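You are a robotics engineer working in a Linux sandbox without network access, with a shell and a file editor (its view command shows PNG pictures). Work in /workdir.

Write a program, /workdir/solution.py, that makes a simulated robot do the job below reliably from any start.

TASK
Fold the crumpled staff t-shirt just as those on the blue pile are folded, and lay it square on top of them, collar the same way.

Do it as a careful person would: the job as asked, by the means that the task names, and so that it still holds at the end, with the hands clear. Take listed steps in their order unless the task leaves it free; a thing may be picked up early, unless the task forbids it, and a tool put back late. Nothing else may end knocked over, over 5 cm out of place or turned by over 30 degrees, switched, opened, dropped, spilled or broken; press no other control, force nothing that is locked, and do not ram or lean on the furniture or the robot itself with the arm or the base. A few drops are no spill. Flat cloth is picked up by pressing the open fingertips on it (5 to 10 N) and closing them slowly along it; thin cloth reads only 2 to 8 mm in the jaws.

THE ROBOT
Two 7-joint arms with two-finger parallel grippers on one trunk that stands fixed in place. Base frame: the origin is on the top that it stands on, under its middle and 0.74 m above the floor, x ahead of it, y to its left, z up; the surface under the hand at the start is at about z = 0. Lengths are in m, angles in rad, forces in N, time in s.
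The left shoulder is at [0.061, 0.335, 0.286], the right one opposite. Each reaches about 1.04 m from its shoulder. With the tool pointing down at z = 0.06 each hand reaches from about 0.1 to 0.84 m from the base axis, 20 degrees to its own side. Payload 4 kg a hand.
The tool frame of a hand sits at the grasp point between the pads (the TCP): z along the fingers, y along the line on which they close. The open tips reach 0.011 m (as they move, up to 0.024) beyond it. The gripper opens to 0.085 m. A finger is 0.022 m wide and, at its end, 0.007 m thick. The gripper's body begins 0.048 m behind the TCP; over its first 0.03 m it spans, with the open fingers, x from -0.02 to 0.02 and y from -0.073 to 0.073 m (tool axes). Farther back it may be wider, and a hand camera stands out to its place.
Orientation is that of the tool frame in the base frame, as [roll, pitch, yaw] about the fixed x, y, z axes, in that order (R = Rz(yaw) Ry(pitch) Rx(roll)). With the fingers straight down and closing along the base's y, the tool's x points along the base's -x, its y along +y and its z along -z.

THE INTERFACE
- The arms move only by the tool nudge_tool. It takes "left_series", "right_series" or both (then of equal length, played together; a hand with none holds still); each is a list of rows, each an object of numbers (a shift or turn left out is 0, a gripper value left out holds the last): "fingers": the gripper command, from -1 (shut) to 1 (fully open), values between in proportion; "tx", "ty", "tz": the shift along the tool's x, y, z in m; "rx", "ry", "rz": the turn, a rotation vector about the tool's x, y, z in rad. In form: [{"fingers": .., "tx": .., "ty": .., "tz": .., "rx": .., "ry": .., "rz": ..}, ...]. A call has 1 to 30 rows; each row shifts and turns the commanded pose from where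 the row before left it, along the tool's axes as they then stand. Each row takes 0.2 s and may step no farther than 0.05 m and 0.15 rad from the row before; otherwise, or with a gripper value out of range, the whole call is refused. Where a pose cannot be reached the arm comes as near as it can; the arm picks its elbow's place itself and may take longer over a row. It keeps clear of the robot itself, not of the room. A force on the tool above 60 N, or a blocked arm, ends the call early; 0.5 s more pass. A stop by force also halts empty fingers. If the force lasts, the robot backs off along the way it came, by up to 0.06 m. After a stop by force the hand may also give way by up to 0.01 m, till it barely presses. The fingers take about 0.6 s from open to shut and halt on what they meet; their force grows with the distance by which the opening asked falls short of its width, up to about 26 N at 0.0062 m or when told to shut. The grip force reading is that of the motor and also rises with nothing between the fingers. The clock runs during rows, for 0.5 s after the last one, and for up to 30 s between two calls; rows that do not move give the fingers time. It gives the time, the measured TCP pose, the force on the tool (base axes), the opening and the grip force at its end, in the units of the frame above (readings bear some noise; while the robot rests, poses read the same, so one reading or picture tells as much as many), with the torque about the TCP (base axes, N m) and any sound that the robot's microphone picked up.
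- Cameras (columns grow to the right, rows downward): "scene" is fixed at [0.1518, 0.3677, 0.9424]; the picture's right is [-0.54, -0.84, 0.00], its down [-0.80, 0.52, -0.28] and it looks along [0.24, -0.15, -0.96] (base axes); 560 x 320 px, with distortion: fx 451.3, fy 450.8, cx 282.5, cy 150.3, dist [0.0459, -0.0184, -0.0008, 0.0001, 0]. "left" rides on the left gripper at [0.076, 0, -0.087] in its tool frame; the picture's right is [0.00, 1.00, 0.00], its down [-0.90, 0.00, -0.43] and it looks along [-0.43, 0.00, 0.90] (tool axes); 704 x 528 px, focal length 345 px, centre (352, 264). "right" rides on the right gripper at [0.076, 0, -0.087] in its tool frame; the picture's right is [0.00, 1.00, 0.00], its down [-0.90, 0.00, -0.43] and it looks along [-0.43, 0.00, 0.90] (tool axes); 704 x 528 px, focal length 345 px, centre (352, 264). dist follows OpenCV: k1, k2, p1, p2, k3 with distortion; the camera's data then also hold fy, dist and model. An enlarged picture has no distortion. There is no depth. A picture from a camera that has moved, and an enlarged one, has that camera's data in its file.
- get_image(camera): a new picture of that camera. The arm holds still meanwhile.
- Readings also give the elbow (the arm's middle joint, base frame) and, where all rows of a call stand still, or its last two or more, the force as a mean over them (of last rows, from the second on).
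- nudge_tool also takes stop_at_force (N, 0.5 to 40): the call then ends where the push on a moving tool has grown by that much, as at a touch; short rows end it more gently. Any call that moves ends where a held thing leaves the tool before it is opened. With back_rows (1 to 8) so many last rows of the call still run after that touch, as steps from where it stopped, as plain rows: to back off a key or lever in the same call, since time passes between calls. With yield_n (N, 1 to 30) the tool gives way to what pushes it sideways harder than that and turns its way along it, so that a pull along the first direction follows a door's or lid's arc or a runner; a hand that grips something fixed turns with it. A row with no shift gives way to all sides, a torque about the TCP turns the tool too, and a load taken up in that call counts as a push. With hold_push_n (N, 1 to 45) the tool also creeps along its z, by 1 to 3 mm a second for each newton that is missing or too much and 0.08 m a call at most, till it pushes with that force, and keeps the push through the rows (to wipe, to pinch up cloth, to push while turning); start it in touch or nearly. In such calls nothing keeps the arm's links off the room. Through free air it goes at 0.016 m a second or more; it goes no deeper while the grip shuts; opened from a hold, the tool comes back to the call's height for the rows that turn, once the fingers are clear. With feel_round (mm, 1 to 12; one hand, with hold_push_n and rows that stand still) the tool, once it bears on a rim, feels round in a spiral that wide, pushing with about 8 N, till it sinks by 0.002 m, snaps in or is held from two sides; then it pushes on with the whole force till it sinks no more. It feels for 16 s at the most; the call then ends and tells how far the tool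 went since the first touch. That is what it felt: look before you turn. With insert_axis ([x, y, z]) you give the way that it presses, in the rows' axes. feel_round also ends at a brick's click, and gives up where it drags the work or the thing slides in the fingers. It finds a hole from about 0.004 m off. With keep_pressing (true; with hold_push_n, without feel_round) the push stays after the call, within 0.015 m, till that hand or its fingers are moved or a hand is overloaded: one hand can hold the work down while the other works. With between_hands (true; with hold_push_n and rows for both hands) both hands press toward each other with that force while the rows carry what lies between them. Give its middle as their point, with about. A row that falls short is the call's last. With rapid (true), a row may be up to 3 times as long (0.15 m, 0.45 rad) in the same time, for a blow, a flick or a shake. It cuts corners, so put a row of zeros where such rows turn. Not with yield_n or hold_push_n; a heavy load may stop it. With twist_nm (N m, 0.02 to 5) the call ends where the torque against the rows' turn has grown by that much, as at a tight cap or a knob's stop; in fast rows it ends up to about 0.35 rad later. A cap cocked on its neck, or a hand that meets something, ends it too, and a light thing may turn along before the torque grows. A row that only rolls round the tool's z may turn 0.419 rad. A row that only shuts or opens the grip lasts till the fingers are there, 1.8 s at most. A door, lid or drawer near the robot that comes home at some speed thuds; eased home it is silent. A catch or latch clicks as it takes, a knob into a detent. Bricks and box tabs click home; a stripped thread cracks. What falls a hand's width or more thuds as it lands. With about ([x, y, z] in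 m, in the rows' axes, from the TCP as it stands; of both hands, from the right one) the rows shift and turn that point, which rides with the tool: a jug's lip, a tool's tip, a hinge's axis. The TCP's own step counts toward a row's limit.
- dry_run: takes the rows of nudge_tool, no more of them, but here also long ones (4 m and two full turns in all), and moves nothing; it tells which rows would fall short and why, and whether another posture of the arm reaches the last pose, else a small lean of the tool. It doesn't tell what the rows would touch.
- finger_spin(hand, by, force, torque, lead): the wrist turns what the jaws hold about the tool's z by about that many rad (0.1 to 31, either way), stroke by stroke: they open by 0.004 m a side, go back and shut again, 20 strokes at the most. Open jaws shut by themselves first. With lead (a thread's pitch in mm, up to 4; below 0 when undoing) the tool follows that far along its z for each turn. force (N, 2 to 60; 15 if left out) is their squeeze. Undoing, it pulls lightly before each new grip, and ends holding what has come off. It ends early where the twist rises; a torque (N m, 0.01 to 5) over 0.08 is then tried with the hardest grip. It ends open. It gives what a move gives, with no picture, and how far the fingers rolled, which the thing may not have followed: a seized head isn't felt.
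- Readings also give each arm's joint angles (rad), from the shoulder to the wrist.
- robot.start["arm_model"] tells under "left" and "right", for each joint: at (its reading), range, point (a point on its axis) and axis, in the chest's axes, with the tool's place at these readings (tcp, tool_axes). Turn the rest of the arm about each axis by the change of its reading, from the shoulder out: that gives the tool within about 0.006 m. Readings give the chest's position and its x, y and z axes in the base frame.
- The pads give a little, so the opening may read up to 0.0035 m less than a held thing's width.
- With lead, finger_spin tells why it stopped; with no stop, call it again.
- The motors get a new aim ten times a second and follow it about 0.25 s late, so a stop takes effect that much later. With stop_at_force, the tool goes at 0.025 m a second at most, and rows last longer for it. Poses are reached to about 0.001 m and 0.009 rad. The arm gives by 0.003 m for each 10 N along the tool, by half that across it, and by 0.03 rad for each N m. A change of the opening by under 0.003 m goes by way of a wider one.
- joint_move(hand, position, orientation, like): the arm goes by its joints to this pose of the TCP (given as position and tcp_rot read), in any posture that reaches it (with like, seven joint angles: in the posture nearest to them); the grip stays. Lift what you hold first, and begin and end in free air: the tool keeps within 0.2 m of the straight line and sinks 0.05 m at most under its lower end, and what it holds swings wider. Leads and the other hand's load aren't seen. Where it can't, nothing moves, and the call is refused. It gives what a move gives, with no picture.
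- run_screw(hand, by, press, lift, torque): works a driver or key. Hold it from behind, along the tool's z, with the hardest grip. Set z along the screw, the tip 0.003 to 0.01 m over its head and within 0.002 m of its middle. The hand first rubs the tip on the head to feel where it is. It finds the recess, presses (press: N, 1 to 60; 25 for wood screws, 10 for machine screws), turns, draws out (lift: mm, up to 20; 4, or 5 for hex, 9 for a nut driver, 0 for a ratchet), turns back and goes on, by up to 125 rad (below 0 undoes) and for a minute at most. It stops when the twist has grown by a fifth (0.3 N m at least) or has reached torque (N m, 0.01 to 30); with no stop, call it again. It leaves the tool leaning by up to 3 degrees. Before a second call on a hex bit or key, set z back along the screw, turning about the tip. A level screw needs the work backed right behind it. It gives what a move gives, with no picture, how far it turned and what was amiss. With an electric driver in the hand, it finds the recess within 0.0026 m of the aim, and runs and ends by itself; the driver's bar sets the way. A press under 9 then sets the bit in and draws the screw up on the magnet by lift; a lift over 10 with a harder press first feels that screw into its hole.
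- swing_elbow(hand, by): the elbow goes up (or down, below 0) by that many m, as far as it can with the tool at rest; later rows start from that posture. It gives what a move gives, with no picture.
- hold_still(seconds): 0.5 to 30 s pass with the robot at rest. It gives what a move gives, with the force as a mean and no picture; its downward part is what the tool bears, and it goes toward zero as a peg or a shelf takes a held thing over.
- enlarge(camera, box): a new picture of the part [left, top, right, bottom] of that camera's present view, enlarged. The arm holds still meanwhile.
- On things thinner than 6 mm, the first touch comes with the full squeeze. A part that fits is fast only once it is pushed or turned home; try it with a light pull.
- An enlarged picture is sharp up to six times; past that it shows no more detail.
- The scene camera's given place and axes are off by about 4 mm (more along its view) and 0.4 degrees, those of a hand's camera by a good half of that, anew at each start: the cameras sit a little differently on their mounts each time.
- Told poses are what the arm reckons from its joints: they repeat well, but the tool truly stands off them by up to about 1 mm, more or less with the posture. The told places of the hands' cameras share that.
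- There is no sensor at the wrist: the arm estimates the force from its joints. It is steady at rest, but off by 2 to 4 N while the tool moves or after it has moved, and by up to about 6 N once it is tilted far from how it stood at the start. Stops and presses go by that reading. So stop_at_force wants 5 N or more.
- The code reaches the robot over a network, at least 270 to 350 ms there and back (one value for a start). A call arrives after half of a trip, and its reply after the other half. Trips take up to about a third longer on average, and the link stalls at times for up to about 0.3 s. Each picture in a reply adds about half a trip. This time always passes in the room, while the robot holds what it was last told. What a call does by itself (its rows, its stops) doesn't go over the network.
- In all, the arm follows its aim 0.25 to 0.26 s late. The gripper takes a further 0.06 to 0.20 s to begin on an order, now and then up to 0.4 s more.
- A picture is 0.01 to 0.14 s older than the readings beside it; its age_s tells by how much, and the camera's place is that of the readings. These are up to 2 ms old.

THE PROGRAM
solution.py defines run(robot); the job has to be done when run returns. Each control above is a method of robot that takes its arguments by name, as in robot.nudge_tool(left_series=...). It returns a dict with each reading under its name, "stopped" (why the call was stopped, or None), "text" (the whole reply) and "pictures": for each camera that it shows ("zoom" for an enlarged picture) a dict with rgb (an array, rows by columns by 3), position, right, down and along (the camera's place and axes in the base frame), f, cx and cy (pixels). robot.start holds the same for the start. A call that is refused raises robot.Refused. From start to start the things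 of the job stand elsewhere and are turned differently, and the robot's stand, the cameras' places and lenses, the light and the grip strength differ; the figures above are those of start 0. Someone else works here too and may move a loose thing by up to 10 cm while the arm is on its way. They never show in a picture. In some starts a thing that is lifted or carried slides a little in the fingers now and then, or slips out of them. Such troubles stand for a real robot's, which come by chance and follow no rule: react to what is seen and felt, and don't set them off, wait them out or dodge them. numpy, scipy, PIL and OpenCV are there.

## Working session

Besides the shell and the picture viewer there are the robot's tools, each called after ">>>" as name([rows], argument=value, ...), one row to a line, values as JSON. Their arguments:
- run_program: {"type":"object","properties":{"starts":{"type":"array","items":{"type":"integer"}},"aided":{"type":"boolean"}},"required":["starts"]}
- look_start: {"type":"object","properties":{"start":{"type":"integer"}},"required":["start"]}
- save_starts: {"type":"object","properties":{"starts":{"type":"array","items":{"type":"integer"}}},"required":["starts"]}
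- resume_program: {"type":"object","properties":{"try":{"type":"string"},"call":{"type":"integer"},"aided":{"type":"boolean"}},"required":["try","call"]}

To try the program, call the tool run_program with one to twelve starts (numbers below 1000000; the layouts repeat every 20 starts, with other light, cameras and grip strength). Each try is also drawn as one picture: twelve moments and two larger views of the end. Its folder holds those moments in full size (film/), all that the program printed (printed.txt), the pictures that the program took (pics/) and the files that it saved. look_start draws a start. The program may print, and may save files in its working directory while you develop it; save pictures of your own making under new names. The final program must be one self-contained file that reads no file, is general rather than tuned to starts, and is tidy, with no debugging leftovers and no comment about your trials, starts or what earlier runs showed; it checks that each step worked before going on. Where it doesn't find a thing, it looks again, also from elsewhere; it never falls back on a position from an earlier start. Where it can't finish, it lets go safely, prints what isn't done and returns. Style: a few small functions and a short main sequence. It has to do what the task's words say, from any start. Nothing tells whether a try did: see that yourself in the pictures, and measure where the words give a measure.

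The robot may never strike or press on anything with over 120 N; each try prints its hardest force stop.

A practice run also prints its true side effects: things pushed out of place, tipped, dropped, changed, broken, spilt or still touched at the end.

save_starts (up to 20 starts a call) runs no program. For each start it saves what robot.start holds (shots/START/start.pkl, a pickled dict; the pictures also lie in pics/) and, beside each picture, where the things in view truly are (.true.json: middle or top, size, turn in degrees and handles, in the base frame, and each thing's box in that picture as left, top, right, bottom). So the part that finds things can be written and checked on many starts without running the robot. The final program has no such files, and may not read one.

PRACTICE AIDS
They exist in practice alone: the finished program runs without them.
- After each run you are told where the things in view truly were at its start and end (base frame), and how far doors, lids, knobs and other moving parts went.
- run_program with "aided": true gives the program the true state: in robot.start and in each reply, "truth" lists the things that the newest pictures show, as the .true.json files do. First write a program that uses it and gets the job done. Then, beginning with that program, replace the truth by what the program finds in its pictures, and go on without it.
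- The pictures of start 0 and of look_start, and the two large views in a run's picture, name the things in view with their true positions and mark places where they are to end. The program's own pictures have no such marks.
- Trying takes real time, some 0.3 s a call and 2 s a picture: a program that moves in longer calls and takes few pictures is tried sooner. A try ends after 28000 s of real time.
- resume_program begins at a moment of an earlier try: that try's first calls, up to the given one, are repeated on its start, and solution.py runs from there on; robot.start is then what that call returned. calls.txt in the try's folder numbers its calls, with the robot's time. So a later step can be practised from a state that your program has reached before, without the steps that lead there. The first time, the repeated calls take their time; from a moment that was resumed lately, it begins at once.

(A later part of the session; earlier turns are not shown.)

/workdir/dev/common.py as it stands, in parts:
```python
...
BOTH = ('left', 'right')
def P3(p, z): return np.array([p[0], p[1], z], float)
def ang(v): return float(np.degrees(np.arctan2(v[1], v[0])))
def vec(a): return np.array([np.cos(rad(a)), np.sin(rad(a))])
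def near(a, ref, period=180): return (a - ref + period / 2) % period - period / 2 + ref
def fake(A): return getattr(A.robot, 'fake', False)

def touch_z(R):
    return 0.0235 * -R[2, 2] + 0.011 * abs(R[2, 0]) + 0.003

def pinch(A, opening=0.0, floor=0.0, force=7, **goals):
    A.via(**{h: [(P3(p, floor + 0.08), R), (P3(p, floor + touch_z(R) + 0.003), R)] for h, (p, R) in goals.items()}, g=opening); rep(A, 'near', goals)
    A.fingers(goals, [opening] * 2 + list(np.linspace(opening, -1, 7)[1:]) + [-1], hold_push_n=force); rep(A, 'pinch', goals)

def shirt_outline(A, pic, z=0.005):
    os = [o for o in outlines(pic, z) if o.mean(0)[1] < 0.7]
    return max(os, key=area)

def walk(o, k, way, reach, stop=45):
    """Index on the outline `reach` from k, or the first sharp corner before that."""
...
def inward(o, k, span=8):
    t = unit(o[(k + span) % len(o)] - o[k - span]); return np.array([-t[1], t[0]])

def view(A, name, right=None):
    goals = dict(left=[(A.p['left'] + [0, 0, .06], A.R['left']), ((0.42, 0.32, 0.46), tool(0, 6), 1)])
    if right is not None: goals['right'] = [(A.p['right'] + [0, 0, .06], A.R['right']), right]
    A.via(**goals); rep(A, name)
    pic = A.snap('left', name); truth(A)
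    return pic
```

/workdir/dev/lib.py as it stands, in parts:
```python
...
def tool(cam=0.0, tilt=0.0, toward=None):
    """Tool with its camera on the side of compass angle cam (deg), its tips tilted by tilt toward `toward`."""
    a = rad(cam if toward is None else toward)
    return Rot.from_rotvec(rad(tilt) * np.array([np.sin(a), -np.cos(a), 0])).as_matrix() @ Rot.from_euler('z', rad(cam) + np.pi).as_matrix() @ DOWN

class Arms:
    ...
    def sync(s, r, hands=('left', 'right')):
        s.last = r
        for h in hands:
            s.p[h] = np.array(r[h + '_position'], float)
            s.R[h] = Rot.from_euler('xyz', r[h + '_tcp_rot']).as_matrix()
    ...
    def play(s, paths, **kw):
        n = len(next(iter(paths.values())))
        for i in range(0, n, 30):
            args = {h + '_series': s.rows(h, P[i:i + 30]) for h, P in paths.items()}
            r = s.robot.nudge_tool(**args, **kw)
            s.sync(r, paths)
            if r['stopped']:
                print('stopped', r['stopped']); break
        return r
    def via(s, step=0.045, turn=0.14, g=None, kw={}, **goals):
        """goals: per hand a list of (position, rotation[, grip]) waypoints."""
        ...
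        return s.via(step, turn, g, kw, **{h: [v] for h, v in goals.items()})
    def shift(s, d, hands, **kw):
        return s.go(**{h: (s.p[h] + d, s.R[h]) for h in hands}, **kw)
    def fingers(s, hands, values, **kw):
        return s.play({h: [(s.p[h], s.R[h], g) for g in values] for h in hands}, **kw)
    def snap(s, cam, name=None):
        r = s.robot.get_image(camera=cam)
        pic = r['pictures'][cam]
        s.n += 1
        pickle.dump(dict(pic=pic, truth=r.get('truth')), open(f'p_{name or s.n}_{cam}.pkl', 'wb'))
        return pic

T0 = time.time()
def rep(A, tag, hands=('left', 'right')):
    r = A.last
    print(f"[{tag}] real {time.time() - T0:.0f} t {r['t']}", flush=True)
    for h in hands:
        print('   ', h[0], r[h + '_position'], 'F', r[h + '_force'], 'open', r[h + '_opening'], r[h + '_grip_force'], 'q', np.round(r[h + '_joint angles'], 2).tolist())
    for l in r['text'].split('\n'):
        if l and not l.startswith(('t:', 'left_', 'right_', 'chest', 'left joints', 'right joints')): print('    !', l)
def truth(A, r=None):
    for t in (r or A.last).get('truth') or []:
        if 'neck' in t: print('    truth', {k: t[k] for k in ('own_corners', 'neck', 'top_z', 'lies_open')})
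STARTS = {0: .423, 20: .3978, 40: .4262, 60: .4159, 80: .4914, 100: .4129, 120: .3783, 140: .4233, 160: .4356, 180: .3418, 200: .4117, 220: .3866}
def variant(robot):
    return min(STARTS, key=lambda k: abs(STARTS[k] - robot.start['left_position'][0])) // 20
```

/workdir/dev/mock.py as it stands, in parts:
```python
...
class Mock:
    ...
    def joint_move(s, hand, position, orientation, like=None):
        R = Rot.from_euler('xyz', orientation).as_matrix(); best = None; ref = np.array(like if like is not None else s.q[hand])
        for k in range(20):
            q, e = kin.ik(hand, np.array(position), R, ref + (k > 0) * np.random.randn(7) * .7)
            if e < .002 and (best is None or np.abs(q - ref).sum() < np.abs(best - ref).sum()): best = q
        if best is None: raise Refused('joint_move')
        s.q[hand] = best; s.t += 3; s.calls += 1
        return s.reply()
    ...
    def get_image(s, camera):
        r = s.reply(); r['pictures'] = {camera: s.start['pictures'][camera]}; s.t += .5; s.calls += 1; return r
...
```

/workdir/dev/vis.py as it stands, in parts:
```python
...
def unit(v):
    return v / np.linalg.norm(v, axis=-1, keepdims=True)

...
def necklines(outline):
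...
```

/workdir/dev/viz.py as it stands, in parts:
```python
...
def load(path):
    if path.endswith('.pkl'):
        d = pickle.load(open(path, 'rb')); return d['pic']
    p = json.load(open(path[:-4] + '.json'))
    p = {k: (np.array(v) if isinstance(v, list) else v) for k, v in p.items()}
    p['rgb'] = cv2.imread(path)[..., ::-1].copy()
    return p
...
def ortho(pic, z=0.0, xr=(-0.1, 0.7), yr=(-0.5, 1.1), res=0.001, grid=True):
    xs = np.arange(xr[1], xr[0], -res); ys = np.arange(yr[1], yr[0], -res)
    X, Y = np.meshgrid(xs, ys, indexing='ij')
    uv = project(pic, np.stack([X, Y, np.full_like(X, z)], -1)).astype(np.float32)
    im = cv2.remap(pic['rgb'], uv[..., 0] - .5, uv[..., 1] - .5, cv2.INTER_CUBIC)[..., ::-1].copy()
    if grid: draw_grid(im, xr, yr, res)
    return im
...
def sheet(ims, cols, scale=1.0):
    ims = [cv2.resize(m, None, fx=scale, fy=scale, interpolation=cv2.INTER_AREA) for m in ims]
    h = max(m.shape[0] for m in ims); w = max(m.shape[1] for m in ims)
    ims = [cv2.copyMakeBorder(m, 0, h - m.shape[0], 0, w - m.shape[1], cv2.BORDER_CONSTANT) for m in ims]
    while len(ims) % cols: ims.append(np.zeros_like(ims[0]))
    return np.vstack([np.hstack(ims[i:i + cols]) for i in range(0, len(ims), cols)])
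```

```bash
cd /workdir; cat dev/kin.py dev/mock.py dev/viz.py
```

```text
import numpy as np, pickle
from scipy.spatial.transform import Rotation as Rot
S = pickle.load(open('/workdir/shots/0/start.pkl', 'rb'))
M = S['arm_model']; CH = np.array(S['chest position'])
def rod(a, t):
    K = np.array([[0, -a[2], a[1]], [a[2], 0, -a[0]], [-a[1], a[0], 0]])
    return np.eye(3) + np.sin(t) * K + (1 - np.cos(t)) * K @ K
def fk(h, q):
    m = M[h]; R = np.eye(3); t = np.zeros(3); pts = []; axs = []
    for p, a, q0, qi in zip(m['point'], m['axis'], m['at'], q):
        p = np.array(p) + CH; a = np.array(a) / np.linalg.norm(a)
        pts.append(R @ p + t); axs.append(R @ a)
        Q = rod(a, qi - q0)
        t = R @ (p - Q @ p) + t; R = R @ Q
    return R @ (np.array(m['tcp']) + CH) + t, R @ np.array(m['tool_axes']).T, np.array(pts), np.array(axs)
def ik(h, p, R, q, iters=60, pref=None):
    q = np.array(q, float); lim = np.array(M[h]['range'])
    for _ in range(iters):
        P, Q, pts, axs = fk(h, q)
        e = np.r_[p - P, 0.3 * Rot.from_matrix(R @ Q.T).as_rotvec()]
        if np.linalg.norm(e) < 2e-4: break
        J = np.vstack([np.cross(axs, P - pts).T, 0.3 * axs.T])
        free = np.ones(7)
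        for _ in range(3):
            Jf = J * free
            dq = Jf.T @ np.linalg.solve(Jf @ Jf.T + 1e-4 * np.eye(6), e)
            bad = ((q + dq < lim[:, 0]) | (q + dq > lim[:, 1])) & (free > 0)
            if not bad.any(): break
            free[bad] = 0
        q = np.clip(q + dq * min(1, 0.3 / (np.abs(dq).max() + 1e-9)), lim[:, 0], lim[:, 1])
    return q, np.linalg.norm(e)
def look(z, x_hint):
    z = np.array(z, float) / np.linalg.norm(z)
    x = np.array(x_hint, float); x -= z * (x @ z); x /= np.linalg.norm(x)
    return np.column_stack([x, np.cross(z, x), z])
if __name__ == '__main__':
    print(fk('left', [0.065, 0.712, 0.768, 1.6, -0.391, 1.192, -2.349])[:2])
    print(fk('right', [-0.627, 0.681, -0.88, 1.756, -1.234, 1.166, 2.197])[:2])
    print(fk('left', np.zeros(7))); print(fk('right', np.zeros(7)))
"""Kinematic stand-in for the robot: checks rows, reach and clearances."""
import sys, pickle, numpy as np, os, copy
sys.path.insert(0, '/workdir/dev')
from scipy.spatial.transform import Rotation as Rot
import kin
def seg(a, b, n=8): return a + np.linspace(0, 1, n)[:, None] * (b - a)
def spheres(h, q):
    P, R, pts, _ = kin.fk(h, q)
    out = [(seg(pts[0] * [1, 1, 0], pts[1], 6), .05, 'base'), (seg(pts[1], pts[3]), .052, 'upper'), (seg(pts[3], pts[5]), .045, 'fore'),
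           (seg(pts[5], P - R[:, 2] * .09), .042, 'wrist'), ((P + R @ [.076, 0, -.087])[None], .025, 'cam'), ((P + R @ [.06, 0, -.16])[None], .035, 'vis'),
           ((P + R @ [-.045, 0, -.11])[None], .022, 'plug'), (seg(P - R[:, 2] * .06, P - R[:, 2] * .03, 2), .02, 'finger')]
    return out
BOXES = dict(mast=((-.08, -.04, 0), (.05, .04, .35)), pole=((-.02, -.02, 0), (.02, .02, 1.5)), bottle=((.19, -.095, 0), (.24, -.045, .12)), rack=((.18, -.3, 0), (.25, -.14, .12)),
             envelopes=((-.02, -.17, 0), (.12, -.06, .25)), shelf=((-1, .7, .42), (-.03, .95, .46)), pile=((0.01, .655, 0), (.38, .945, .04)), tray=((.275, -.36, 0), (.455, -.005, .025)))
class Refused(Exception): pass
class Mock:
    Refused = Refused; fake = True
    def __init__(s, start=0):
        s.start = pickle.load(open(f'/workdir/shots/{start}/start.pkl', 'rb'))
        s.q = {h: np.array(s.start[h + '_joint angles']) for h in ('left', 'right')}
        s.g = dict(left=1., right=1.); s.t = 0; s.calls = 0; s.verbose = False
    def reply(s, text=''):
        r = dict(stopped=None, text=text, t=round(s.t, 1), pictures={})
        for h in s.q:
            P, R, pts, _ = kin.fk(h, s.q[h])
            r[h + '_position'] = P.round(4).tolist(); r[h + '_tcp_rot'] = Rot.from_matrix(R).as_euler('xyz').round(4).tolist()
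            r[h + '_force'] = [0, 0, 0]; r[h + '_opening'] = max(0.004, (s.g[h] + 1) * 0.0425); r[h + '_grip_force'] = 0
            r[h + '_joint angles'] = s.q[h].round(2).tolist(); r[h + '_elbow'] = pts[3].round(3).tolist()
        return r
    def check(s, warn):
        S = {h: spheres(h, s.q[h]) for h in s.q}
        for h in S:
            for p, r, name in S[h]:
                for k, d in (('wallx', .645 - p[:, 0].max() - r), ('wally', .945 - p[:, 1].max() - r), ('table', p[:, 2].min() - r if name not in ('base', 'finger') else 1)):
                    if d < 0.01: warn[f'{h} {name} {k}'] = min(warn.get(f'{h} {name} {k}', 1), round(d, 3))
        for h in S:
            for p, r, name in S[h]:
                for k, (lo, hi) in BOXES.items():
                    d = np.linalg.norm(np.maximum(0, np.maximum(np.array(lo) - p, p - np.array(hi))), axis=1).min() - r
                    if d < 0.01 and name != 'base': warn[f'{h} {name} {k}'] = min(warn.get(f'{h} {name} {k}', 1), round(d, 3))
            own = {n: (p, r) for p, r, n in S[h]}
            for a in ('wrist', 'cam', 'vis', 'finger'):
                for b in ('base', 'upper'):
                    d = np.linalg.norm(own[a][0][:, None] - own[b][0][None], axis=2).min() - own[a][1] - own[b][1]
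                    if d < 0.02: warn[f'{h} {a}-{b}'] = min(warn.get(f'{h} {a}-{b}', 1), round(d, 3))
            lim = np.array(kin.M[h]['range'])[:, 1]
            for j in range(7):
                if abs(s.q[h][j]) > lim[j] - 0.06: warn[f'{h} j{j + 1}'] = round(s.q[h][j], 2)
            if s.q[h][3] < 0.3: warn[f'{h} straight'] = round(s.q[h][3], 2)
        for p, r, n in S['left']:
            for p2, r2, n2 in S['right']:
                d = np.linalg.norm(p[:, None] - p2[None], axis=2).min() - r - r2
                if d < 0.02: warn[f'L{n}-R{n2}'] = min(warn.get(f'L{n}-R{n2}', 1), round(d, 3))
    def solve(s, h, p, R):
        q = s.q[h].copy(); lim = np.array(kin.M[h]['range'])
        m = 0.3; push = np.clip(lim[:, 0] + m - q, 0, None) - np.clip(q - lim[:, 1] + m, 0, None)
        P, Q, pts, axs = kin.fk(h, q); J = np.vstack([np.cross(axs, P - pts).T, axs.T]); n = np.linalg.svd(J)[2][-1]
        up = np.r_[np.cross(axs[:3], pts[3] - pts[:3])[:, 2], np.zeros(4)]
        q = q + n * np.clip(n @ (0.3 * push + 0.1 * up), -.1, .1)
        return kin.ik(h, p, R, q)
    def nudge_tool(s, left_series=None, right_series=None, rapid=False, **kw):
        ser = {h: v for h, v in (('left', left_series), ('right', right_series)) if v}
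        n = len(next(iter(ser.values()))); assert all(len(v) == n for v in ser.values()) and 1 <= n <= 30, n
        pose = {h: kin.fk(h, s.q[h])[:2] for h in ser}; warn = {}; s.calls += 1
        for i in range(n):
            for h in ser:
                row = ser[h][i]; p, R = pose[h]
                t = np.array([row.get(k, 0) for k in ('tx', 'ty', 'tz')]); w = np.array([row.get(k, 0) for k in ('rx', 'ry', 'rz')])
                k = 3 if rapid else 1
                if np.linalg.norm(t) > .05 * k or (np.linalg.norm(w) > .15 * k and not (np.linalg.norm(w[:2]) < 1e-6 and abs(w[2]) < .419)): raise Refused(f'row too long {h} {i} {t} {w}')
                if 'fingers' in row: assert -1 <= row['fingers'] <= 1; s.g[h] = row['fingers']
                pose[h] = p, R = p + R @ t, R @ Rot.from_rotvec(w).as_matrix()
                s.q[h], e = s.solve(h, p, R)
                if e > .003: warn[f'{h} SHORT'] = max(warn.get(f'{h} SHORT', 0), round(e, 3))
            s.check(warn)
        s.t += n * .2 + .85
        if warn: print('   WARN call', s.calls, {k: float(v) for k, v in warn.items()})
        return s.reply()
    def joint_move(s, hand, position, orientation, like=None):
        R = Rot.from_euler('xyz', orientation).as_matrix(); best = None; ref = np.array(like if like is not None else s.q[hand])
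        for k in range(20):
            q, e = kin.ik(hand, np.array(position), R, ref + (k > 0) * np.random.randn(7) * .7)
            if e < .002 and (best is None or np.abs(q - ref).sum() < np.abs(best - ref).sum()): best = q
        if best is None: raise Refused('joint_move')
        s.q[hand] = best; s.t += 3; s.calls += 1
        return s.reply()
    def hold_still(s, seconds): s.t += seconds; s.calls += 1; return s.reply()
    def swing_elbow(s, hand, by): s.calls += 1; return s.reply()
    def get_image(s, camera):
        r = s.reply(); r['pictures'] = {camera: s.start['pictures'][camera]}; s.t += .5; s.calls += 1; return r
if __name__ == '__main__':
    os.makedirs('/tmp/mock', exist_ok=True); os.chdir('/tmp/mock')
    import warnings; warnings.simplefilter('ignore')
    src = open('/workdir/solution.py').read()
    for st in sys.argv[1:]:
        print('=== start', st); ns = {}; exec(src, ns); m = Mock(int(st)); ns['run'](m); print('sim time', round(m.t))
import numpy as np, cv2, pickle, json, sys
def load(path):
    if path.endswith('.pkl'):
        d = pickle.load(open(path, 'rb')); return d['pic']
    p = json.load(open(path[:-4] + '.json'))
    p = {k: (np.array(v) if isinstance(v, list) else v) for k, v in p.items()}
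    p['rgb'] = cv2.imread(path)[..., ::-1].copy()
    return p
def project(pic, P):
    d = np.asarray(P, float) - pic['position']
    z = d @ pic['along']; x = d @ pic['right'] / z; y = d @ pic['down'] / z
    if 'dist' in pic:
        k1, k2, p1, p2, k3 = pic['dist']; r = x * x + y * y; s = 1 + k1 * r + k2 * r * r + k3 * r ** 3
        x, y = x * s + 2 * p1 * x * y + p2 * (r + 2 * x * x), y * s + p1 * (r + 2 * y * y) + 2 * p2 * x * y
    u = pic['f'] * x + pic['cx']; v = pic.get('fy', pic['f']) * y + pic['cy']
    return np.stack([np.where(z > 0, u, -1), np.where(z > 0, v, -1)], -1)
def ortho(pic, z=0.0, xr=(-0.1, 0.7), yr=(-0.5, 1.1), res=0.001, grid=True):
    xs = np.arange(xr[1], xr[0], -res); ys = np.arange(yr[1], yr[0], -res)
    X, Y = np.meshgrid(xs, ys, indexing='ij')
    uv = project(pic, np.stack([X, Y, np.full_like(X, z)], -1)).astype(np.float32)
    im = cv2.remap(pic['rgb'], uv[..., 0] - .5, uv[..., 1] - .5, cv2.INTER_CUBIC)[..., ::-1].copy()
    if grid: draw_grid(im, xr, yr, res)
    return im
def draw_grid(im, xr, yr, res):
    ov = im.copy()
    for x in np.arange(np.ceil(xr[0] * 10), xr[1] * 10 + .01) / 10:
        r = int(round((xr[1] - x) / res)); cv2.line(ov, (0, r), (im.shape[1], r), (0, 255, 255), 1); cv2.putText(im, f'{x:.1f}', (2, r - 2), 0, .45, (0, 0, 255), 1); cv2.putText(ov, f'{x:.1f}', (2, r - 2), 0, .45, (0, 0, 255), 1)
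    for y in np.arange(np.ceil(yr[0] * 10), yr[1] * 10 + .01) / 10:
        c = int(round((yr[1] - y) / res)); cv2.line(ov, (c, 0), (c, im.shape[0]), (0, 255, 255), 1); cv2.putText(im, f'{y:.1f}', (c + 2, 12), 0, .45, (0, 0, 255), 1); cv2.putText(ov, f'{y:.1f}', (c + 2, 12), 0, .45, (0, 0, 255), 1)
    cv2.addWeighted(ov, .3, im, .7, 0, im)
def sheet(ims, cols, scale=1.0):
    ims = [cv2.resize(m, None, fx=scale, fy=scale, interpolation=cv2.INTER_AREA) for m in ims]
    h = max(m.shape[0] for m in ims); w = max(m.shape[1] for m in ims)
    ims = [cv2.copyMakeBorder(m, 0, h - m.shape[0], 0, w - m.shape[1], cv2.BORDER_CONSTANT) for m in ims]
    while len(ims) % cols: ims.append(np.zeros_like(ims[0]))
    return np.vstack([np.hstack(ims[i:i + cols]) for i in range(0, len(ims), cols)])
```

View /workdir/start0/pics/000_scene.png

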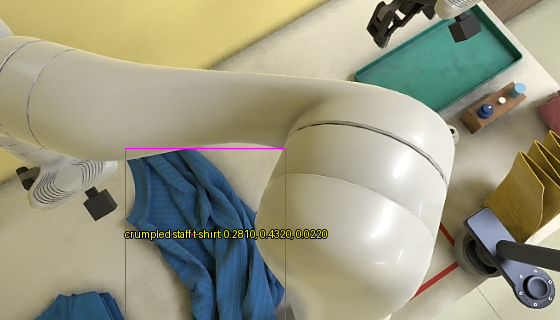

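```bash
cd /workdir; ls runs/006_start0 runs/006_start0/* runs/004_start0; cat dev/e3.py; cat dev/t.py; cat runs/006_start0/printed.txt | cut -c1-250 | head -70
```

```text
runs/006_start0/calls.txt
runs/006_start0/film.png
runs/006_start0/p_held_right.pkl
runs/006_start0/p_top_left.pkl
runs/006_start0/printed.txt
runs/006_start0/solution.py

runs/004_start0:
calls.txt
film
film.png
p_a_left.pkl
p_a_right.pkl
p_b_left.pkl
p_b_right.pkl
p_c_left.pkl
p_c_right.pkl
p_d_right.pkl
p_e_right.pkl
pics
printed.txt
solution.py

runs/006_start0:
calls.txt
film
film.png
p_held_right.pkl
p_top_left.pkl
pics
printed.txt
solution.py

runs/006_start0/film:
00_0s.png
01_0s.png
02_5s.png
03_5s.png
04_5s.png
05_13s.png
06_13s.png
07_20s.png
08_20s.png
09_20s.png
10_25s.png
11_25s.png

runs/006_start0/pics:
000_left.json
000_left.png
000_right.json
000_right.png
000_scene.json
000_scene.png
009_right.json
009_right.png
013_left.json
013_left.png
def pinch(A, opening=0.0, **goals):
    A.go(**{h: (np.array([*p[:2], 0.07]), R) for h, (p, R) in goals.items()}, g=opening)
    A.go(**{h: (np.array([*p[:2], 0.035]), R) for h, (p, R) in goals.items()}, g=opening); rep(A, 'near', goals)
    for h, (p, R) in goals.items():
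        A.go(**{h: (np.array([*p[:2], 0.005]), R)}, step=0.005, kw=dict(stop_at_force=7)); rep(A, 'touch', [h])
    A.fingers(goals, list(np.linspace(opening - 0.15, -1, 6)) + [-1], hold_push_n=7); rep(A, 'pinch', goals)

def run(robot):
    A = Arms(robot); v = variant(robot)
    A.via(left=[((0.44, 0.5, 0.3), tool(90)), ((0.45, 0.48, 0.25), tool(20, 20, 10))], right=[((0.42, 0, 0.35), tool(90)), ((0.45, -0.1, 0.45), tool(80, 75))]); rep(A, 'ready')
    if v == 0:
        pinch(A, left=((0.572, 0.462), tool(10, 20)))
        A.via(left=[((0.56, 0.45, 0.08), tool(10, 20)), ((0.55, 0.05, 0.06), tool(-40, 20, 0)), ((0.55, 0.03, 0.025), tool(-40, 20, 0))], step=0.035); rep(A, 'drag')
    if v == 1:
        pinch(A, left=((0.52, 0.455), tool(10, 10)))
        A.via(left=[((0.52, 0.45, 0.12), tool(10, 20)), ((0.55, 0.05, 0.08), tool(-40, 20, 0)), ((0.55, 0.0, 0.025), tool(-40, 20, 0))], step=0.035); rep(A, 'drag')
    if v == 2:
        pinch(A, left=((0.49, 0.50), tool(-10, 0)))
        A.via(left=[((0.49, 0.5, 0.12), tool(-10, 20)), ((0.45, 0.45, 0.45), tool(-10, 45)), ((0.48, 0.45, 0.80), tool(-10, 80))]); rep(A, 'up')
        A.snap('right', 'hang'); truth(A)
        A.via(left=[((0.48, 0.45, 0.65), tool(-10, 70)), ((0.48, 0.05, 0.25), tool(-40, 30)), ((0.48, 0.03, 0.025), tool(-40, 20))]); rep(A, 'lay')
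    A.snap('right', 'held')
    A.fingers(['left'], [-0.6, -0.2, 0.2, 0.2])
    A.via(left=[(A.p['left'] + [0, 0, .1], A.R['left']), ((0.48, 0.3, 0.55), tool(0, 30), 1)]); rep(A, 'view')
    A.snap('left', 'top'); truth(A)
from viz import *
def ray(pic,u,v): return pic['position'], pic['along']+(u-pic['cx'])/pic['f']*pic['right']+(v-pic['cy'])/pic['f']*pic['down']
def hit(pic,u,v,ax,val):
    o,d=ray(pic,u,v); return (o+d*(val-o[ax])/d[ax]).round(3)
p=load('../runs/004_start0/p_e_right.pkl')
print('shelf back corner',hit(p,203,240,1,.95),'bracket foot',hit(p,167,297,1,.95))
z=hit(p,203,240,1,.95)[2]; x=hit(p,203,240,1,.95)[0]
print('front corner', hit(p,184,240,0,x))
im=cv2.resize(p['rgb'][180:330,0:260,::-1],None,fx=4,fy=4,interpolation=cv2.INTER_CUBIC)
ims=[ortho(load(f'../shots/{i}/pics/000_left.png'),xr=(0.2,0.7),yr=(0.2,1.0),res=0.002).astype(float) for i in range(20)]
im2=[ortho(load(f'../shots/{i}/pics/000_right.png'),xr=(0.15,0.7),yr=(-0.4,0.4),res=0.002).astype(float) for i in range(20)]
cv2.imwrite('o.png',sheet([im,cv2.resize(np.vstack([np.mean(ims,0),np.mean(im2,0)]).astype(np.uint8),None,fx=1.5,fy=1.5)],2))
[ready] real 6 t 5.3
    l [0.4497, 0.4806, 0.2505] F [1.0, 0.2, 0.3] open 0.0853 0.0 q [-0.12, 0.1, 0.36, 2.02, -0.21, 0.7, 0.26]
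    r [0.4505, -0.1014, 0.4508] F [2.4, -1.1, 0.4] open 0.0853 0.1 q [0.27, 0.2, 0.55, 1.96, -1.39, 1.56, 2.15]
[near] real 16 t 8.2
    l [0.5714, 0.4611, 0.0355] F [-0.1, 0.6, -0.7] open 0.0423 0.1 q [-0.24, 0.71, 0.04, 1.95, -0.44, 0.14, 0.52]
stopped stopped in row 4 (left hand): the force on the tool changed by as much as was asked; the commanded pose now lies on the row's line, as far along as the tool got
[touch] real 44 t 10.0
    l [0.5731, 0.4622, 0.0284] F [-0.1, 0.2, 1.9] open 0.0428 0.2 q [-0.27, 0.73, 0.02, 1.94, -0.44, 0.13, 0.54]
    ! stopped in row 4 (left hand): the force on the tool changed by as much as was asked; the commanded pose now lies on the row's line, as far along as the tool got
[pinch] real 87 t 12.8
    l [0.5741, 0.4618, 0.0296] F [0.0, -1.8, 8.3] open 0.0027 26.0 q [-0.26, 0.73, 0.03, 1.94, -0.44, 0.13, 0.53]
[drag] real 158 t 16.8
    l [0.552, 0.0292, 0.0291] F [-0.1, 2.8, 13.9] open 0.0024 25.3 q [0.92, 0.84, 0.4, 1.72, -0.24, 0.35, 0.23]
    r [0.4497, -0.1005, 0.4506] F [-0.7, -1.8, -0.3] open 0.0853 0.1 q [0.27, 0.2, 0.55, 1.96, -1.39, 1.57, 2.15]
[view] real 249 t 24.4
    l [0.4832, 0.2994, 0.5431] F [0.2, 0.5, 0.8] open 0.0848 0.1 q [1.07, -0.12, 0.8, 1.31, 0.21, 1.41, -0.21]
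    r [0.4499, -0.1005, 0.4503] F [-0.3, -0.9, -0.3] open 0.0853 0.2 q [0.27, 0.2, 0.55, 1.96, -1.39, 1.57, 2.15]
    truth {'own_corners': [[0.249, 0.54, 0.008], [0.188, 0.384, 0.002], [0.461, 0.508, 0.002], [0.46, 0.213, 0.025]], 'neck': [0.587, 0.145, 0.002], 'top_z': 0.058, 'lies_open': 0.39}
```

```bash
cd /workdir/dev; cat > t.py <<'E'
from viz import *
a=ortho(load('../runs/006_start0/p_top_left.pkl'),xr=(0,0.7),yr=(-0.1,1.0),res=0.0012)
b=ortho(load('../runs/004_start0/p_a_left.pkl'),xr=(0,0.7),yr=(-0.1,1.0),res=0.0012)
c=ortho(load('../runs/004_start0/p_b_left.pkl'),xr=(0,0.7),yr=(-0.1,1.0),res=0.0012)
d=ortho(load('../runs/004_start0/p_c_left.pkl'),xr=(0,0.7),yr=(-0.1,1.0),res=0.0012)
cv2.imwrite('o.png',sheet([a,b,c,d],2))
E
python3 t.py
```

```text
(no output)
```

View /workdir/dev/o.png

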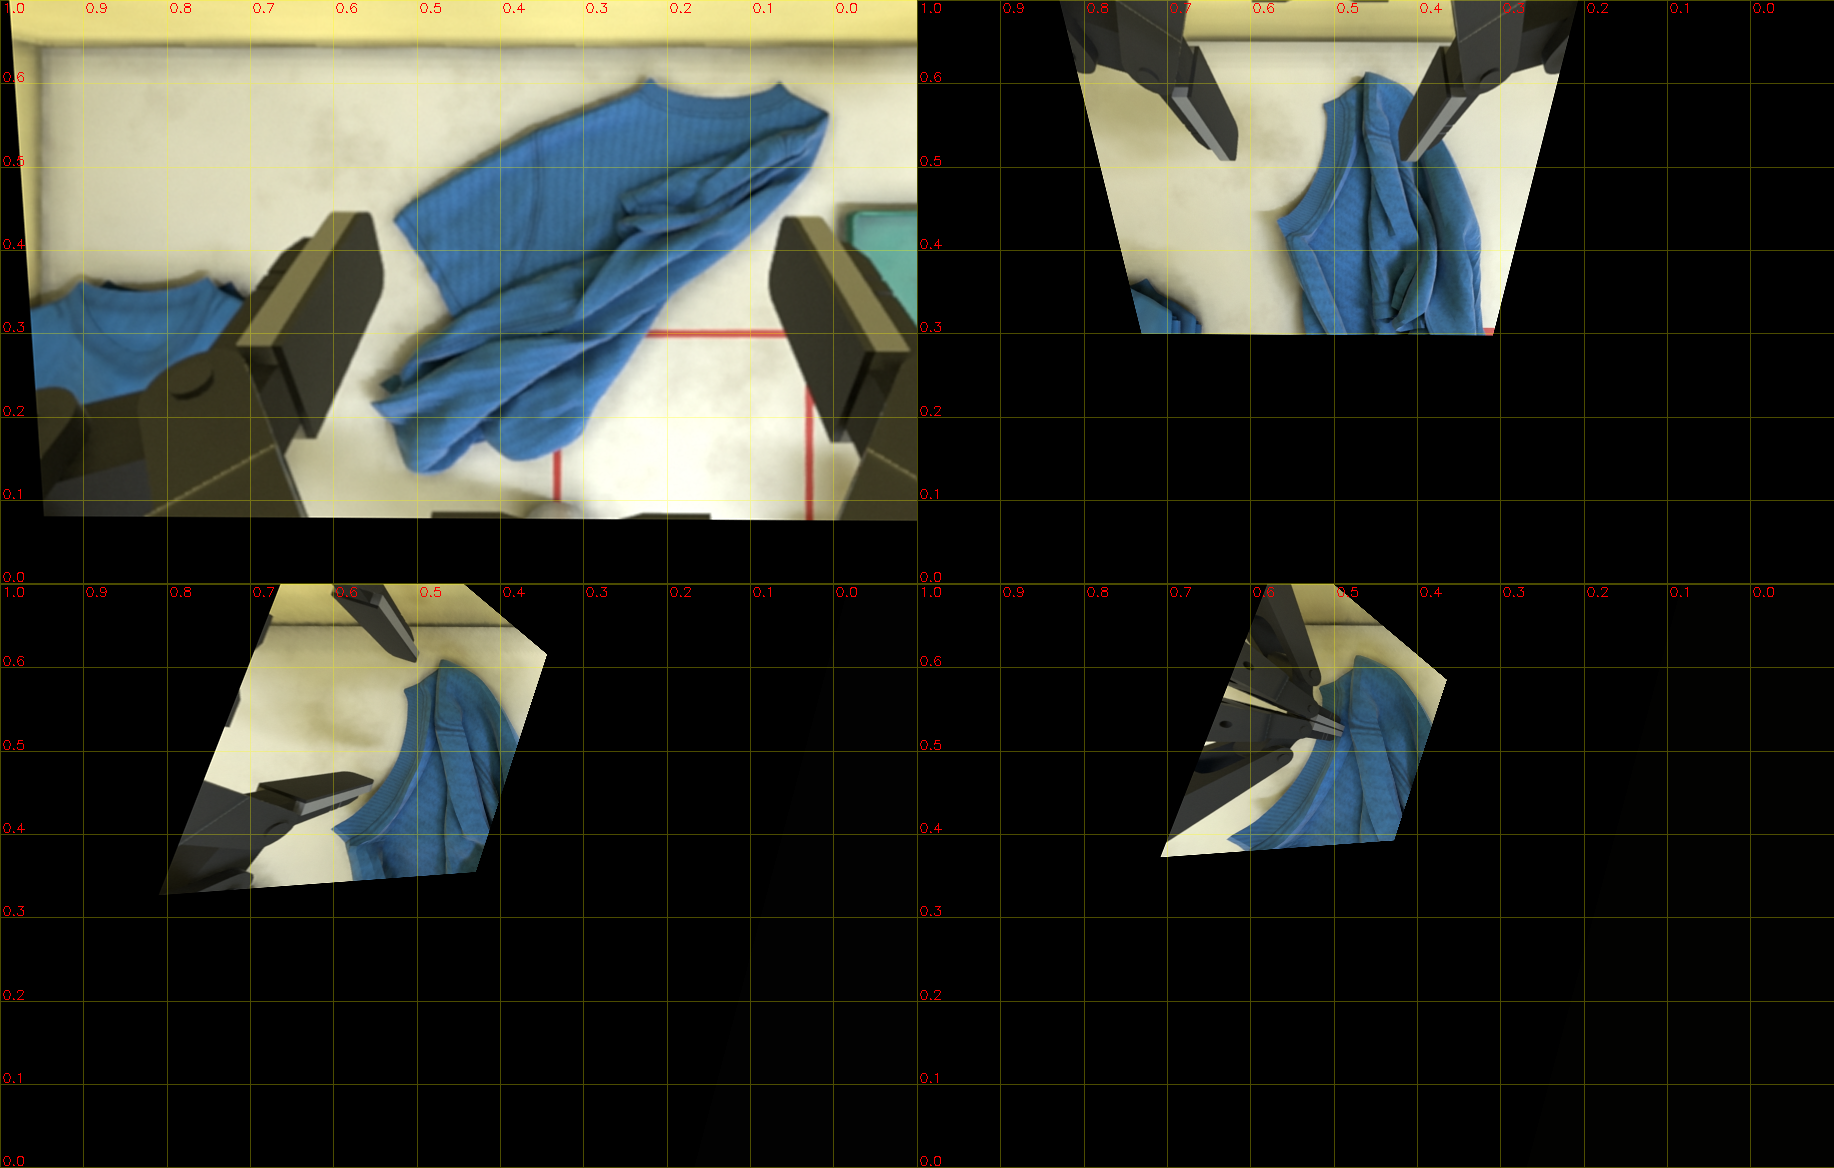

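```bash
cd /workdir/dev; python3 - <<'E'
import re
s=open('lib.py').read()
a=s.index('T0 = time.time()'); b=s.index('def truth(')
s=s[:a]+'''T0 = time.time()
LOG = open('log.txt', 'w')
def log(*a): print(*a, file=LOG, flush=True)
def rep(A, tag, hands=('left', 'right')):
    r = A.last
    log(f"[{tag}] real {time.time() - T0:.0f} t {r['t']}")
    for h in hands:
        log('   ', h[0], r[h + '_position'], 'F', r[h + '_force'], 'open', r[h + '_opening'], r[h + '_grip_force'], 'q', np.round(r[h + '_joint angles'], 2).tolist())
    for l in r['text'].split('\\n'):
        if l and not l.startswith(('t:', 'left_', 'right_', 'chest', 'left joints', 'right joints')): log('    !', l)
'''+s[b:]
s=s.replace("print('    truth'","log('    truth'").replace("print('stopped', r['stopped'])","log('stopped', r['stopped'])")
s=s.replace("    def shift(s,","""    def jump(s, h, p, R):
        wrist = np.array(p) - 0.31 * R[:, 2] - [0.061, 0.335 if h == 'left' else -0.335, 0]
        like = [np.arctan2(wrist[1], wrist[0]) * (-1 if h == 'left' else 1), 0.3, 0, 1.6, 0, 1.2, 0]
        s.sync(s.robot.joint_move(hand=h, position=list(map(float, p)), orientation=Rot.from_matrix(R).as_euler('xyz').tolist(), like=list(map(float, like))), [h])
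    def shift(s,""")
open('lib.py','w').write(s)
E
cat > e4.py <<'E'
PARK = ((0.42, -0.12, 0.3), tool(30, 20))
def s1(A):
    A.jump('right', *PARK); A.jump('left', (0.42, 0.42, 0.44), tool(0, 6)); rep(A, 'ready')
    pic = A.snap('left', 'v0')
    if fake(A): p, a = np.array([.575, .465]), 15
    else:
        o = shirt_outline(A, pic); c, i, j, *_ = necklines(o)[0]; log('neck', c, o[i], o[j])
        k = walk(o, i, -1, 0.07); p = o[k] + 0.022 * inward(o, k); a = near(ang(o[k] - o[i]) + 90, 10)
        log('tip', o[k], p, a)
    pinch(A, left=(p, tool(a, 22)))
    R = tool(a - 30, 15)
    A.via(left=[(P3(p - [.015, .01], 0.08), tool(a, 20)), ((0.50, 0.09, 0.06), R), ((0.50, 0.07, touch_z(R) + .005), R)], step=0.04); rep(A, 'drag')
    A.fingers(['left'], [-0.6, -0.2, 0.1])

def s2(A, V):
    pic = view(A, 'v1')
    if fake(A): pl, pr, al, ar = np.array([.46, .41]), np.array([.5, .07]), 25, -30
    else:
        o = shirt_outline(A, pic); c, i, j, *_ = necklines(o)[0]; log('neck', c, o[i], o[j])
        kr, kl = walk(o, i, -1, 0.16), walk(o, j, 1, V.get('seam', 0.16))
        pr = o[kr] + 0.022 * inward(o, kr); pl = o[kl] + 0.015 * inward(o, kl)
        al = near(ang(-inward(o, kl)), 0); ar = near(ang(o[kr] - o[i]) + 90, 0)
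        log('grips', pl, pr, al, ar)
    pinch(A, left=(pl, tool(al, 0)), right=(pr, tool(ar, 0)))
    D = np.linalg.norm(pl - pr) - V.get('slack', 0.02)
    def both(r, a, z, tl, tr, dz=0.03):
        r = np.array(r)
        return (P3(r + vec(a + 90) * D, z), tool(a, tl)), (P3(r, z + dz), tool(a, tr))
    def path(ways, **kw):
        W = [both(*w) for w in ways]; A.via(left=[w[0] for w in W], right=[w[1] for w in W], **kw)
    path([(pr, 5, 0.12, 10, 10, 0.01), ((0.52, 0.15), 15, 0.4, 25, 45), ((0.55, 0.25), 25, 0.68, 50, 85), ((0.585, 0.35), 42, 0.68, 55, 90)]); rep(A, 'hang')
    A.snap('scene', 'hang'); truth(A)
    if V.get('shake'):
        path([((0.585, 0.35), 42, z, 55, 90) for z in (0.58, 0.68, 0.68, 0.58, 0.68, 0.68)], step=0.12, kw=dict(rapid=True))
    t1 = V.get('t1', 15)
    end = [((0.545, 0.075), 74, 0.05, t1, t1 + 10, 0.0), ((0.54, 0.06), 74, 0.036, t1, t1 + 10, 0.0)]
    ways = [((0.585, 0.35), 45, 0.64, 52, 88)]
    if V.get('pleat'):
        ways += [((0.55, 0.14), 58, 0.40, 30, 50), ((0.575, 0.26), 58, 0.24, 20, 45, 0.02)]
    else:
        ways += [((0.56, 0.20), 55, 0.44, 30, 55), ((0.57, 0.22), 65, 0.18, 20, 40, 0.02)]
    path(ways + end, step=V.get('step', 0.04)); rep(A, 'laid')
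    A.via(**{h: [(A.p[h], A.R[h], -0.5), (A.p[h], A.R[h], -0.1), (A.p[h] + P3(-0.03 * vec(72), 0.005), A.R[h], -0.1)] for h in BOTH})

def s3(A, V):
    pic = view(A, 'v2', PARK)
    if fake(A): ps, ph, a_s, a_h = np.array([.283, .146]), np.array([.45, .55]), 70, 50
    else:
        o = shirt_outline(A, pic); nl = necklines(o)
        if not nl: return print('no neck')
        c, i, j, *_ = nl[0]; log('neck', c, o[i], o[j])
        if c > 12: return print('bad neck')
        k = walk(o, i, -1, 0.072, 90); side = unit(o[i] - o[j]); down = np.array([side[1], -side[0]])
        ps = o[k] + 0.017 * down; a_s = ang(down)
        T = [t for t in A.robot.get_image(camera='right')['truth'] if 'neck' in t][0]
        hem = np.array(T['own_corners'])[:2, :2]; hem = hem[np.argmax(hem @ side)]
        m = np.argmin(np.linalg.norm(o - hem, axis=1)); k = walk(o, m, -1, 0.095, 90)
        ph = o[k] + 0.02 * inward(o, k); a_h = ang(-inward(o, k)); log('s3', ps, a_s, hem, o[m], ph, a_h)
        if ph[0] > 0.57 or ph[1] - ps[1] < 0.2: return print('bad hem')
    pinch(A, left=(ph, tool(near(a_h, 60))), right=(ps, tool(near(a_s, 70))))
    L = V.get('L', 0.61); y0 = 0.07
    def both(x, z, tl, tr, to, L=L): return ((x, y0 + L, z), tool(90, tl, 0)), ((x, y0, z), tool(90, tr, to))
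    def path(ways, **kw):
        W = [both(*w) for w in ways]; A.via(left=[w[0] for w in W], right=[w[1] for w in W], **kw)
    A.shift([0, 0, 0.06], BOTH)
    path([(0.42, 0.3, 15, 20, 40, L - 0.05), (0.42, 0.57, 28, 45, 40)]); rep(A, 'hang3')
    A.snap('scene', 'hang3'); truth(A)
    zt = V.get('zt', 0.286)
    path([(0.38, zt + 0.24, 28, 40, 40), (0.605, zt, 35, 35, 20), (0.35, 0.06, 25, 25, 0), (0.335, 0.05, 25, 25, 0)], step=0.035); rep(A, 'laid3')
    A.via(**{h: [(A.p[h], A.R[h], -0.6), (A.p[h], A.R[h], -0.4), (A.p[h] + [-0.02, 0, 0.03], A.R[h], -0.4)] for h in BOTH})
    view(A, 'v3', PARK)

VARS = [dict(), dict(pleat=1), dict(shake=1, zt=0.26), dict(pleat=1, shake=1, zt=0.26), dict(t1=0, slack=0.04, zt=0.3), dict(pleat=1, slack=0.01, seam=0.18, L=0.59),
        dict(pleat=1, seam=0.13, L=0.63, zt=0.24), dict(step=0.049, seam=0.2), dict(seam=0.10), dict(seam=0.13, shake=1, t1=25), dict(seam=0.075, pleat=1), dict(slack=0.005, t1=25)]
def run(robot):
    A = Arms(robot); V = VARS[variant(robot)]; log(V)
    s1(A); s2(A, V); s3(A, V)
E
cat lib.py vis.py common.py e4.py > ../solution.py; python3 mock.py 0 20 180; cat /tmp/mock/log.txt | cut -c1-200
```

```text
=== start 0
   WARN call 4 {'left cam wallx': 0.008}
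   WARN call 5 {'left cam wallx': 0.008}
   WARN call 14 {'left j4': 2.47}
sim time 66
=== start 20
   WARN call 4 {'left cam wallx': 0.008}
   WARN call 5 {'left cam wallx': 0.008}
   WARN call 14 {'left j7': -3.02}
   WARN call 15 {'left j7': -2.99}
sim time 67
=== start 180
   WARN call 4 {'left cam wallx': 0.008}
   WARN call 5 {'left cam wallx': 0.008}
   WARN call 15 {'left j7': -3.02}
   WARN call 16 {'left j7': -3.0}
sim time 68
{'seam': 0.13, 'shake': 1, 't1': 25}
[ready] real 0 t 6
    l [0.42, 0.42, 0.44] F [0, 0, 0] open 0.085 0 q [-0.26, 0.07, 0.02, 1.37, -0.03, 1.6, 0.27]
    r [0.42, -0.12, 0.3] F [0, 0, 0] open 0.085 0 q [0.53, 0.04, 0.0, 1.9, 0.0, 0.85, -0.0]
[near] real 0 t 9.6
    l [0.575, 0.465, 0.0319] F [0, 0, 0] open 0.0425 0 q [-0.25, 0.72, 0.01, 1.96, -0.09, 0.07, 0.09]
[pinch] real 0 t 12.2
    l [0.575, 0.465, 0.0319] F [0, 0, 0] open 0.004 0 q [-0.25, 0.72, 0.01, 1.96, -0.09, 0.07, 0.09]
[drag] real 0 t 15.7
    l [0.5, 0.07, 0.0335] F [0, 0, 0] open 0.004 0 q [0.69, 0.72, 0.16, 1.9, -0.08, 0.28, -0.24]
    r [0.42, -0.12, 0.3] F [0, 0, 0] open 0.085 0 q [0.53, 0.04, 0.0, 1.9, 0.0, 0.85, -0.0]
[v1] real 0 t 20.6
    l [0.42, 0.32, 0.46] F [0, 0, 0] open 0.085 0 q [0.41, 0.04, 0.41, 1.34, -0.02, 1.66, -0.0]
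    r [0.42, -0.12, 0.3] F [0, 0, 0] open 0.085 0 q [0.53, 0.04, 0.0, 1.9, 0.0, 0.85, -0.0]
[near] real 1 t 24.1
    l [0.46, 0.41, 0.0295] F [0, 0, 0] open 0.0425 0 q [0.05, 0.68, 0.36, 2.0, -0.45, 0.54, 0.18]
    r [0.5, 0.07, 0.0295] F [0, 0, 0] open 0.0425 0 q [0.8, 0.96, 0.12, 1.26, -0.12, 0.93, -1.18]
[pinch] real 1 t 26.8
    l [0.46, 0.41, 0.0295] F [0, 0, 0] open 0.004 0 q [0.04, 0.68, 0.35, 2.0, -0.44, 0.54, 0.18]
    r [0.5, 0.07, 0.0295] F [0, 0, 0] open 0.004 0 q [0.79, 0.96, 0.11, 1.26, -0.12, 0.93, -1.18]
[hang] real 1 t 32.0
    l [0.3693, 0.5895, 0.68] F [0, 0, 0] open 0.004 0 q [-0.06, -0.31, 0.28, 1.3, 0.4, 1.23, -0.31]
    r [0.585, 0.35, 0.71] F [0, 0, 0] open 0.004 0 q [1.03, 0.65, 0.07, 0.62, 0.69, 0.39, -0.7]
[laid] real 1 t 40.2
    l [0.2301, 0.1488, 0.036] F [0, 0, 0] open 0.004 0 q [1.02, 0.66, -0.18, 2.23, 0.6, 0.71, -3.02]
    r [0.54, 0.06, 0.036] F [0, 0, 0] open 0.004 0 q [0.04, 1.02, -0.72, 1.71, 0.7, 0.18, 0.28]
[v2] real 1 t 45.1
    l [0.42, 0.32, 0.46] F [0, 0, 0] open 0.085 0 q [0.34, 0.04, 0.34, 1.34, -0.01, 1.66, -0.01]
    r [0.42, -0.12, 0.3] F [0, 0, 0] open 0.038250000000000006 0 q [-0.31, 0.1, -0.9, 1.88, 0.13, 0.85, -0.12]
[near] real 1 t 48.9
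    l [0.45, 0.55, 0.0295] F [0, 0, 0] open 0.0425 0 q [-0.22, 0.75, 0.44, 1.86, -0.5, 0.64, 0.1]
    r [0.283, 0.146, 0.0295] F [0, 0, 0] open 0.0425 0 q [0.74, 0.97, -0.7, 1.54, 0.74, 0.91, -0.47]
[pinch] real 1 t 51.5
    l [0.45, 0.55, 0.0295] F [0, 0, 0] open 0.004 0 q [-0.23, 0.75, 0.42, 1.86, -0.49, 0.64, 0.08]
    r [0.283, 0.146, 0.0295] F [0, 0, 0] open 0.004 0 q [0.76, 0.96, -0.67, 1.54, 0.7, 0.9, -0.45]
[hang3] real 1 t 56.2
    l [0.4199, 0.6799, 0.5699] F [0, 0, 0] open 0.004 0 q [-0.66, 0.37, 0.75, 0.71, -0.78, 1.91, -0.57]
    r [0.42, 0.07, 0.57] F [0, 0, 0] open 0.004 0 q [0.01, 0.14, -1.09, 1.23, 0.41, 1.11, 0.48]
[laid3] real 1 t 62.2
    l [0.335, 0.68, 0.05] F [0, 0, 0] open 0.004 0 q [-0.88, 0.68, 0.42, 2.1, -1.3, 0.69, 0.79]
    r [0.335, 0.07, 0.05] F [0, 0, 0] open 0.004 0 q [0.9, 0.78, -0.48, 1.92, 1.23, 0.8, -0.69]
[v3] real 1 t 67.3
    l [0.42, 0.32, 0.46] F [0, 0, 0] open 0.085 0 q [0.08, 0.05, 0.05, 1.33, -0.0, 1.66, -0.02]
    r [0.4201, -0.12, 0.3] F [0, 0, 0] open 0.025500000000000002 0 q [-0.02, 0.07, -0.58, 1.89, 0.06, 0.85, -0.06]
```

```bash
cd /workdir/dev; python3 - <<'E'
s=open('e4.py').read()
s=s.replace("pinch(A, left=(p, tool(a, 22)))","pinch(A, left=(p, tool(a, 22 + max(0, p[0] - 0.56) * 400)))")
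s=s.replace("tool(a, tl)), (P3(r, z + dz), tool(a, tr))","tool(min(a, 40), tl)), (P3(r, z + dz), tool(a, tr))")
open('e4.py','w').write(s)
E
cat lib.py vis.py common.py e4.py > ../solution.py; python3 mock.py 0 20 40 60 80 100 120 140 160 180 200 220 | grep -v sim
```

```text
=== start 0
   WARN call 14 {'left SHORT': 0.028, 'left upper pole': -0.033, 'left fore pole': -0.036, 'left j4': 2.47}
   WARN call 15 {'left upper pole': -0.009, 'left fore pole': -0.036}
   WARN call 16 {'left fore pole': -0.019}
=== start 20
   WARN call 14 {'left j4': 2.47, 'left SHORT': 0.01, 'left upper pole': -0.032, 'left fore pole': -0.04}
   WARN call 15 {'left upper pole': -0.008, 'left fore pole': -0.039, 'left fore mast': 0.008}
   WARN call 16 {'left fore pole': -0.02}
=== start 40
   WARN call 15 {'left SHORT': 0.028, 'left upper pole': -0.033, 'left fore pole': -0.037, 'left j4': 2.47}
   WARN call 16 {'left upper pole': -0.009, 'left fore pole': -0.036}
   WARN call 17 {'left fore pole': -0.019}
=== start 60
   WARN call 15 {'left j4': 2.47, 'left SHORT': 0.01, 'left upper pole': -0.032, 'left fore pole': -0.04}
   WARN call 16 {'left upper pole': -0.008, 'left fore pole': -0.039, 'left fore mast': 0.008}
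   WARN call 17 {'left fore pole': -0.02}
=== start 80
   WARN call 14 {'left j4': 2.49}
=== start 100
   WARN call 14 {'left j4': 2.49, 'left SHORT': 0.021, 'left upper pole': -0.023, 'left fore pole': -0.041, 'left fore mast': -0.003}
   WARN call 15 {'left upper pole': 0.009, 'left fore mast': -0.009, 'left fore pole': -0.038}
   WARN call 16 {'left fore pole': -0.022}
=== start 120
   WARN call 14 {'left j4': 2.47, 'left SHORT': 0.01, 'left upper pole': -0.032, 'left fore pole': -0.04}
   WARN call 15 {'left upper pole': -0.008, 'left fore pole': -0.039, 'left fore mast': 0.008}
   WARN call 16 {'left fore pole': -0.02}
=== start 140
   WARN call 14 {'left SHORT': 0.032, 'left j7': -3.02, 'left j4': 2.48}
   WARN call 15 {'left j7': -3.0}
=== start 160
   WARN call 14 {'left SHORT': 0.028, 'left upper pole': -0.033, 'left fore pole': -0.036, 'left j4': 2.47}
   WARN call 15 {'left upper pole': -0.009, 'left fore pole': -0.036}
   WARN call 16 {'left fore pole': -0.019}
=== start 180
   WARN call 15 {'left SHORT': 0.033, 'left upper pole': 0.006, 'left fore pole': -0.033, 'left j4': 2.51, 'left fore mast': -0.034}
   WARN call 16 {'left fore mast': -0.034, 'left fore pole': -0.037}
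   WARN call 17 {'left fore mast': -0.009, 'left fore pole': -0.03}
=== start 200
   WARN call 14 {'left j4': 2.47, 'left SHORT': 0.01, 'left upper pole': -0.032, 'left fore pole': -0.04}
   WARN call 15 {'left upper pole': -0.008, 'left fore pole': -0.039, 'left fore mast': 0.008}
   WARN call 16 {'left fore pole': -0.02}
=== start 220
   WARN call 14 {'left j4': 2.49, 'left SHORT': 0.036, 'left fore pole': -0.023, 'left fore mast': -0.036}
   WARN call 15 {'left fore mast': -0.045, 'left fore pole': -0.033}
   WARN call 16 {'left fore mast': -0.025, 'left fore pole': -0.027}
```

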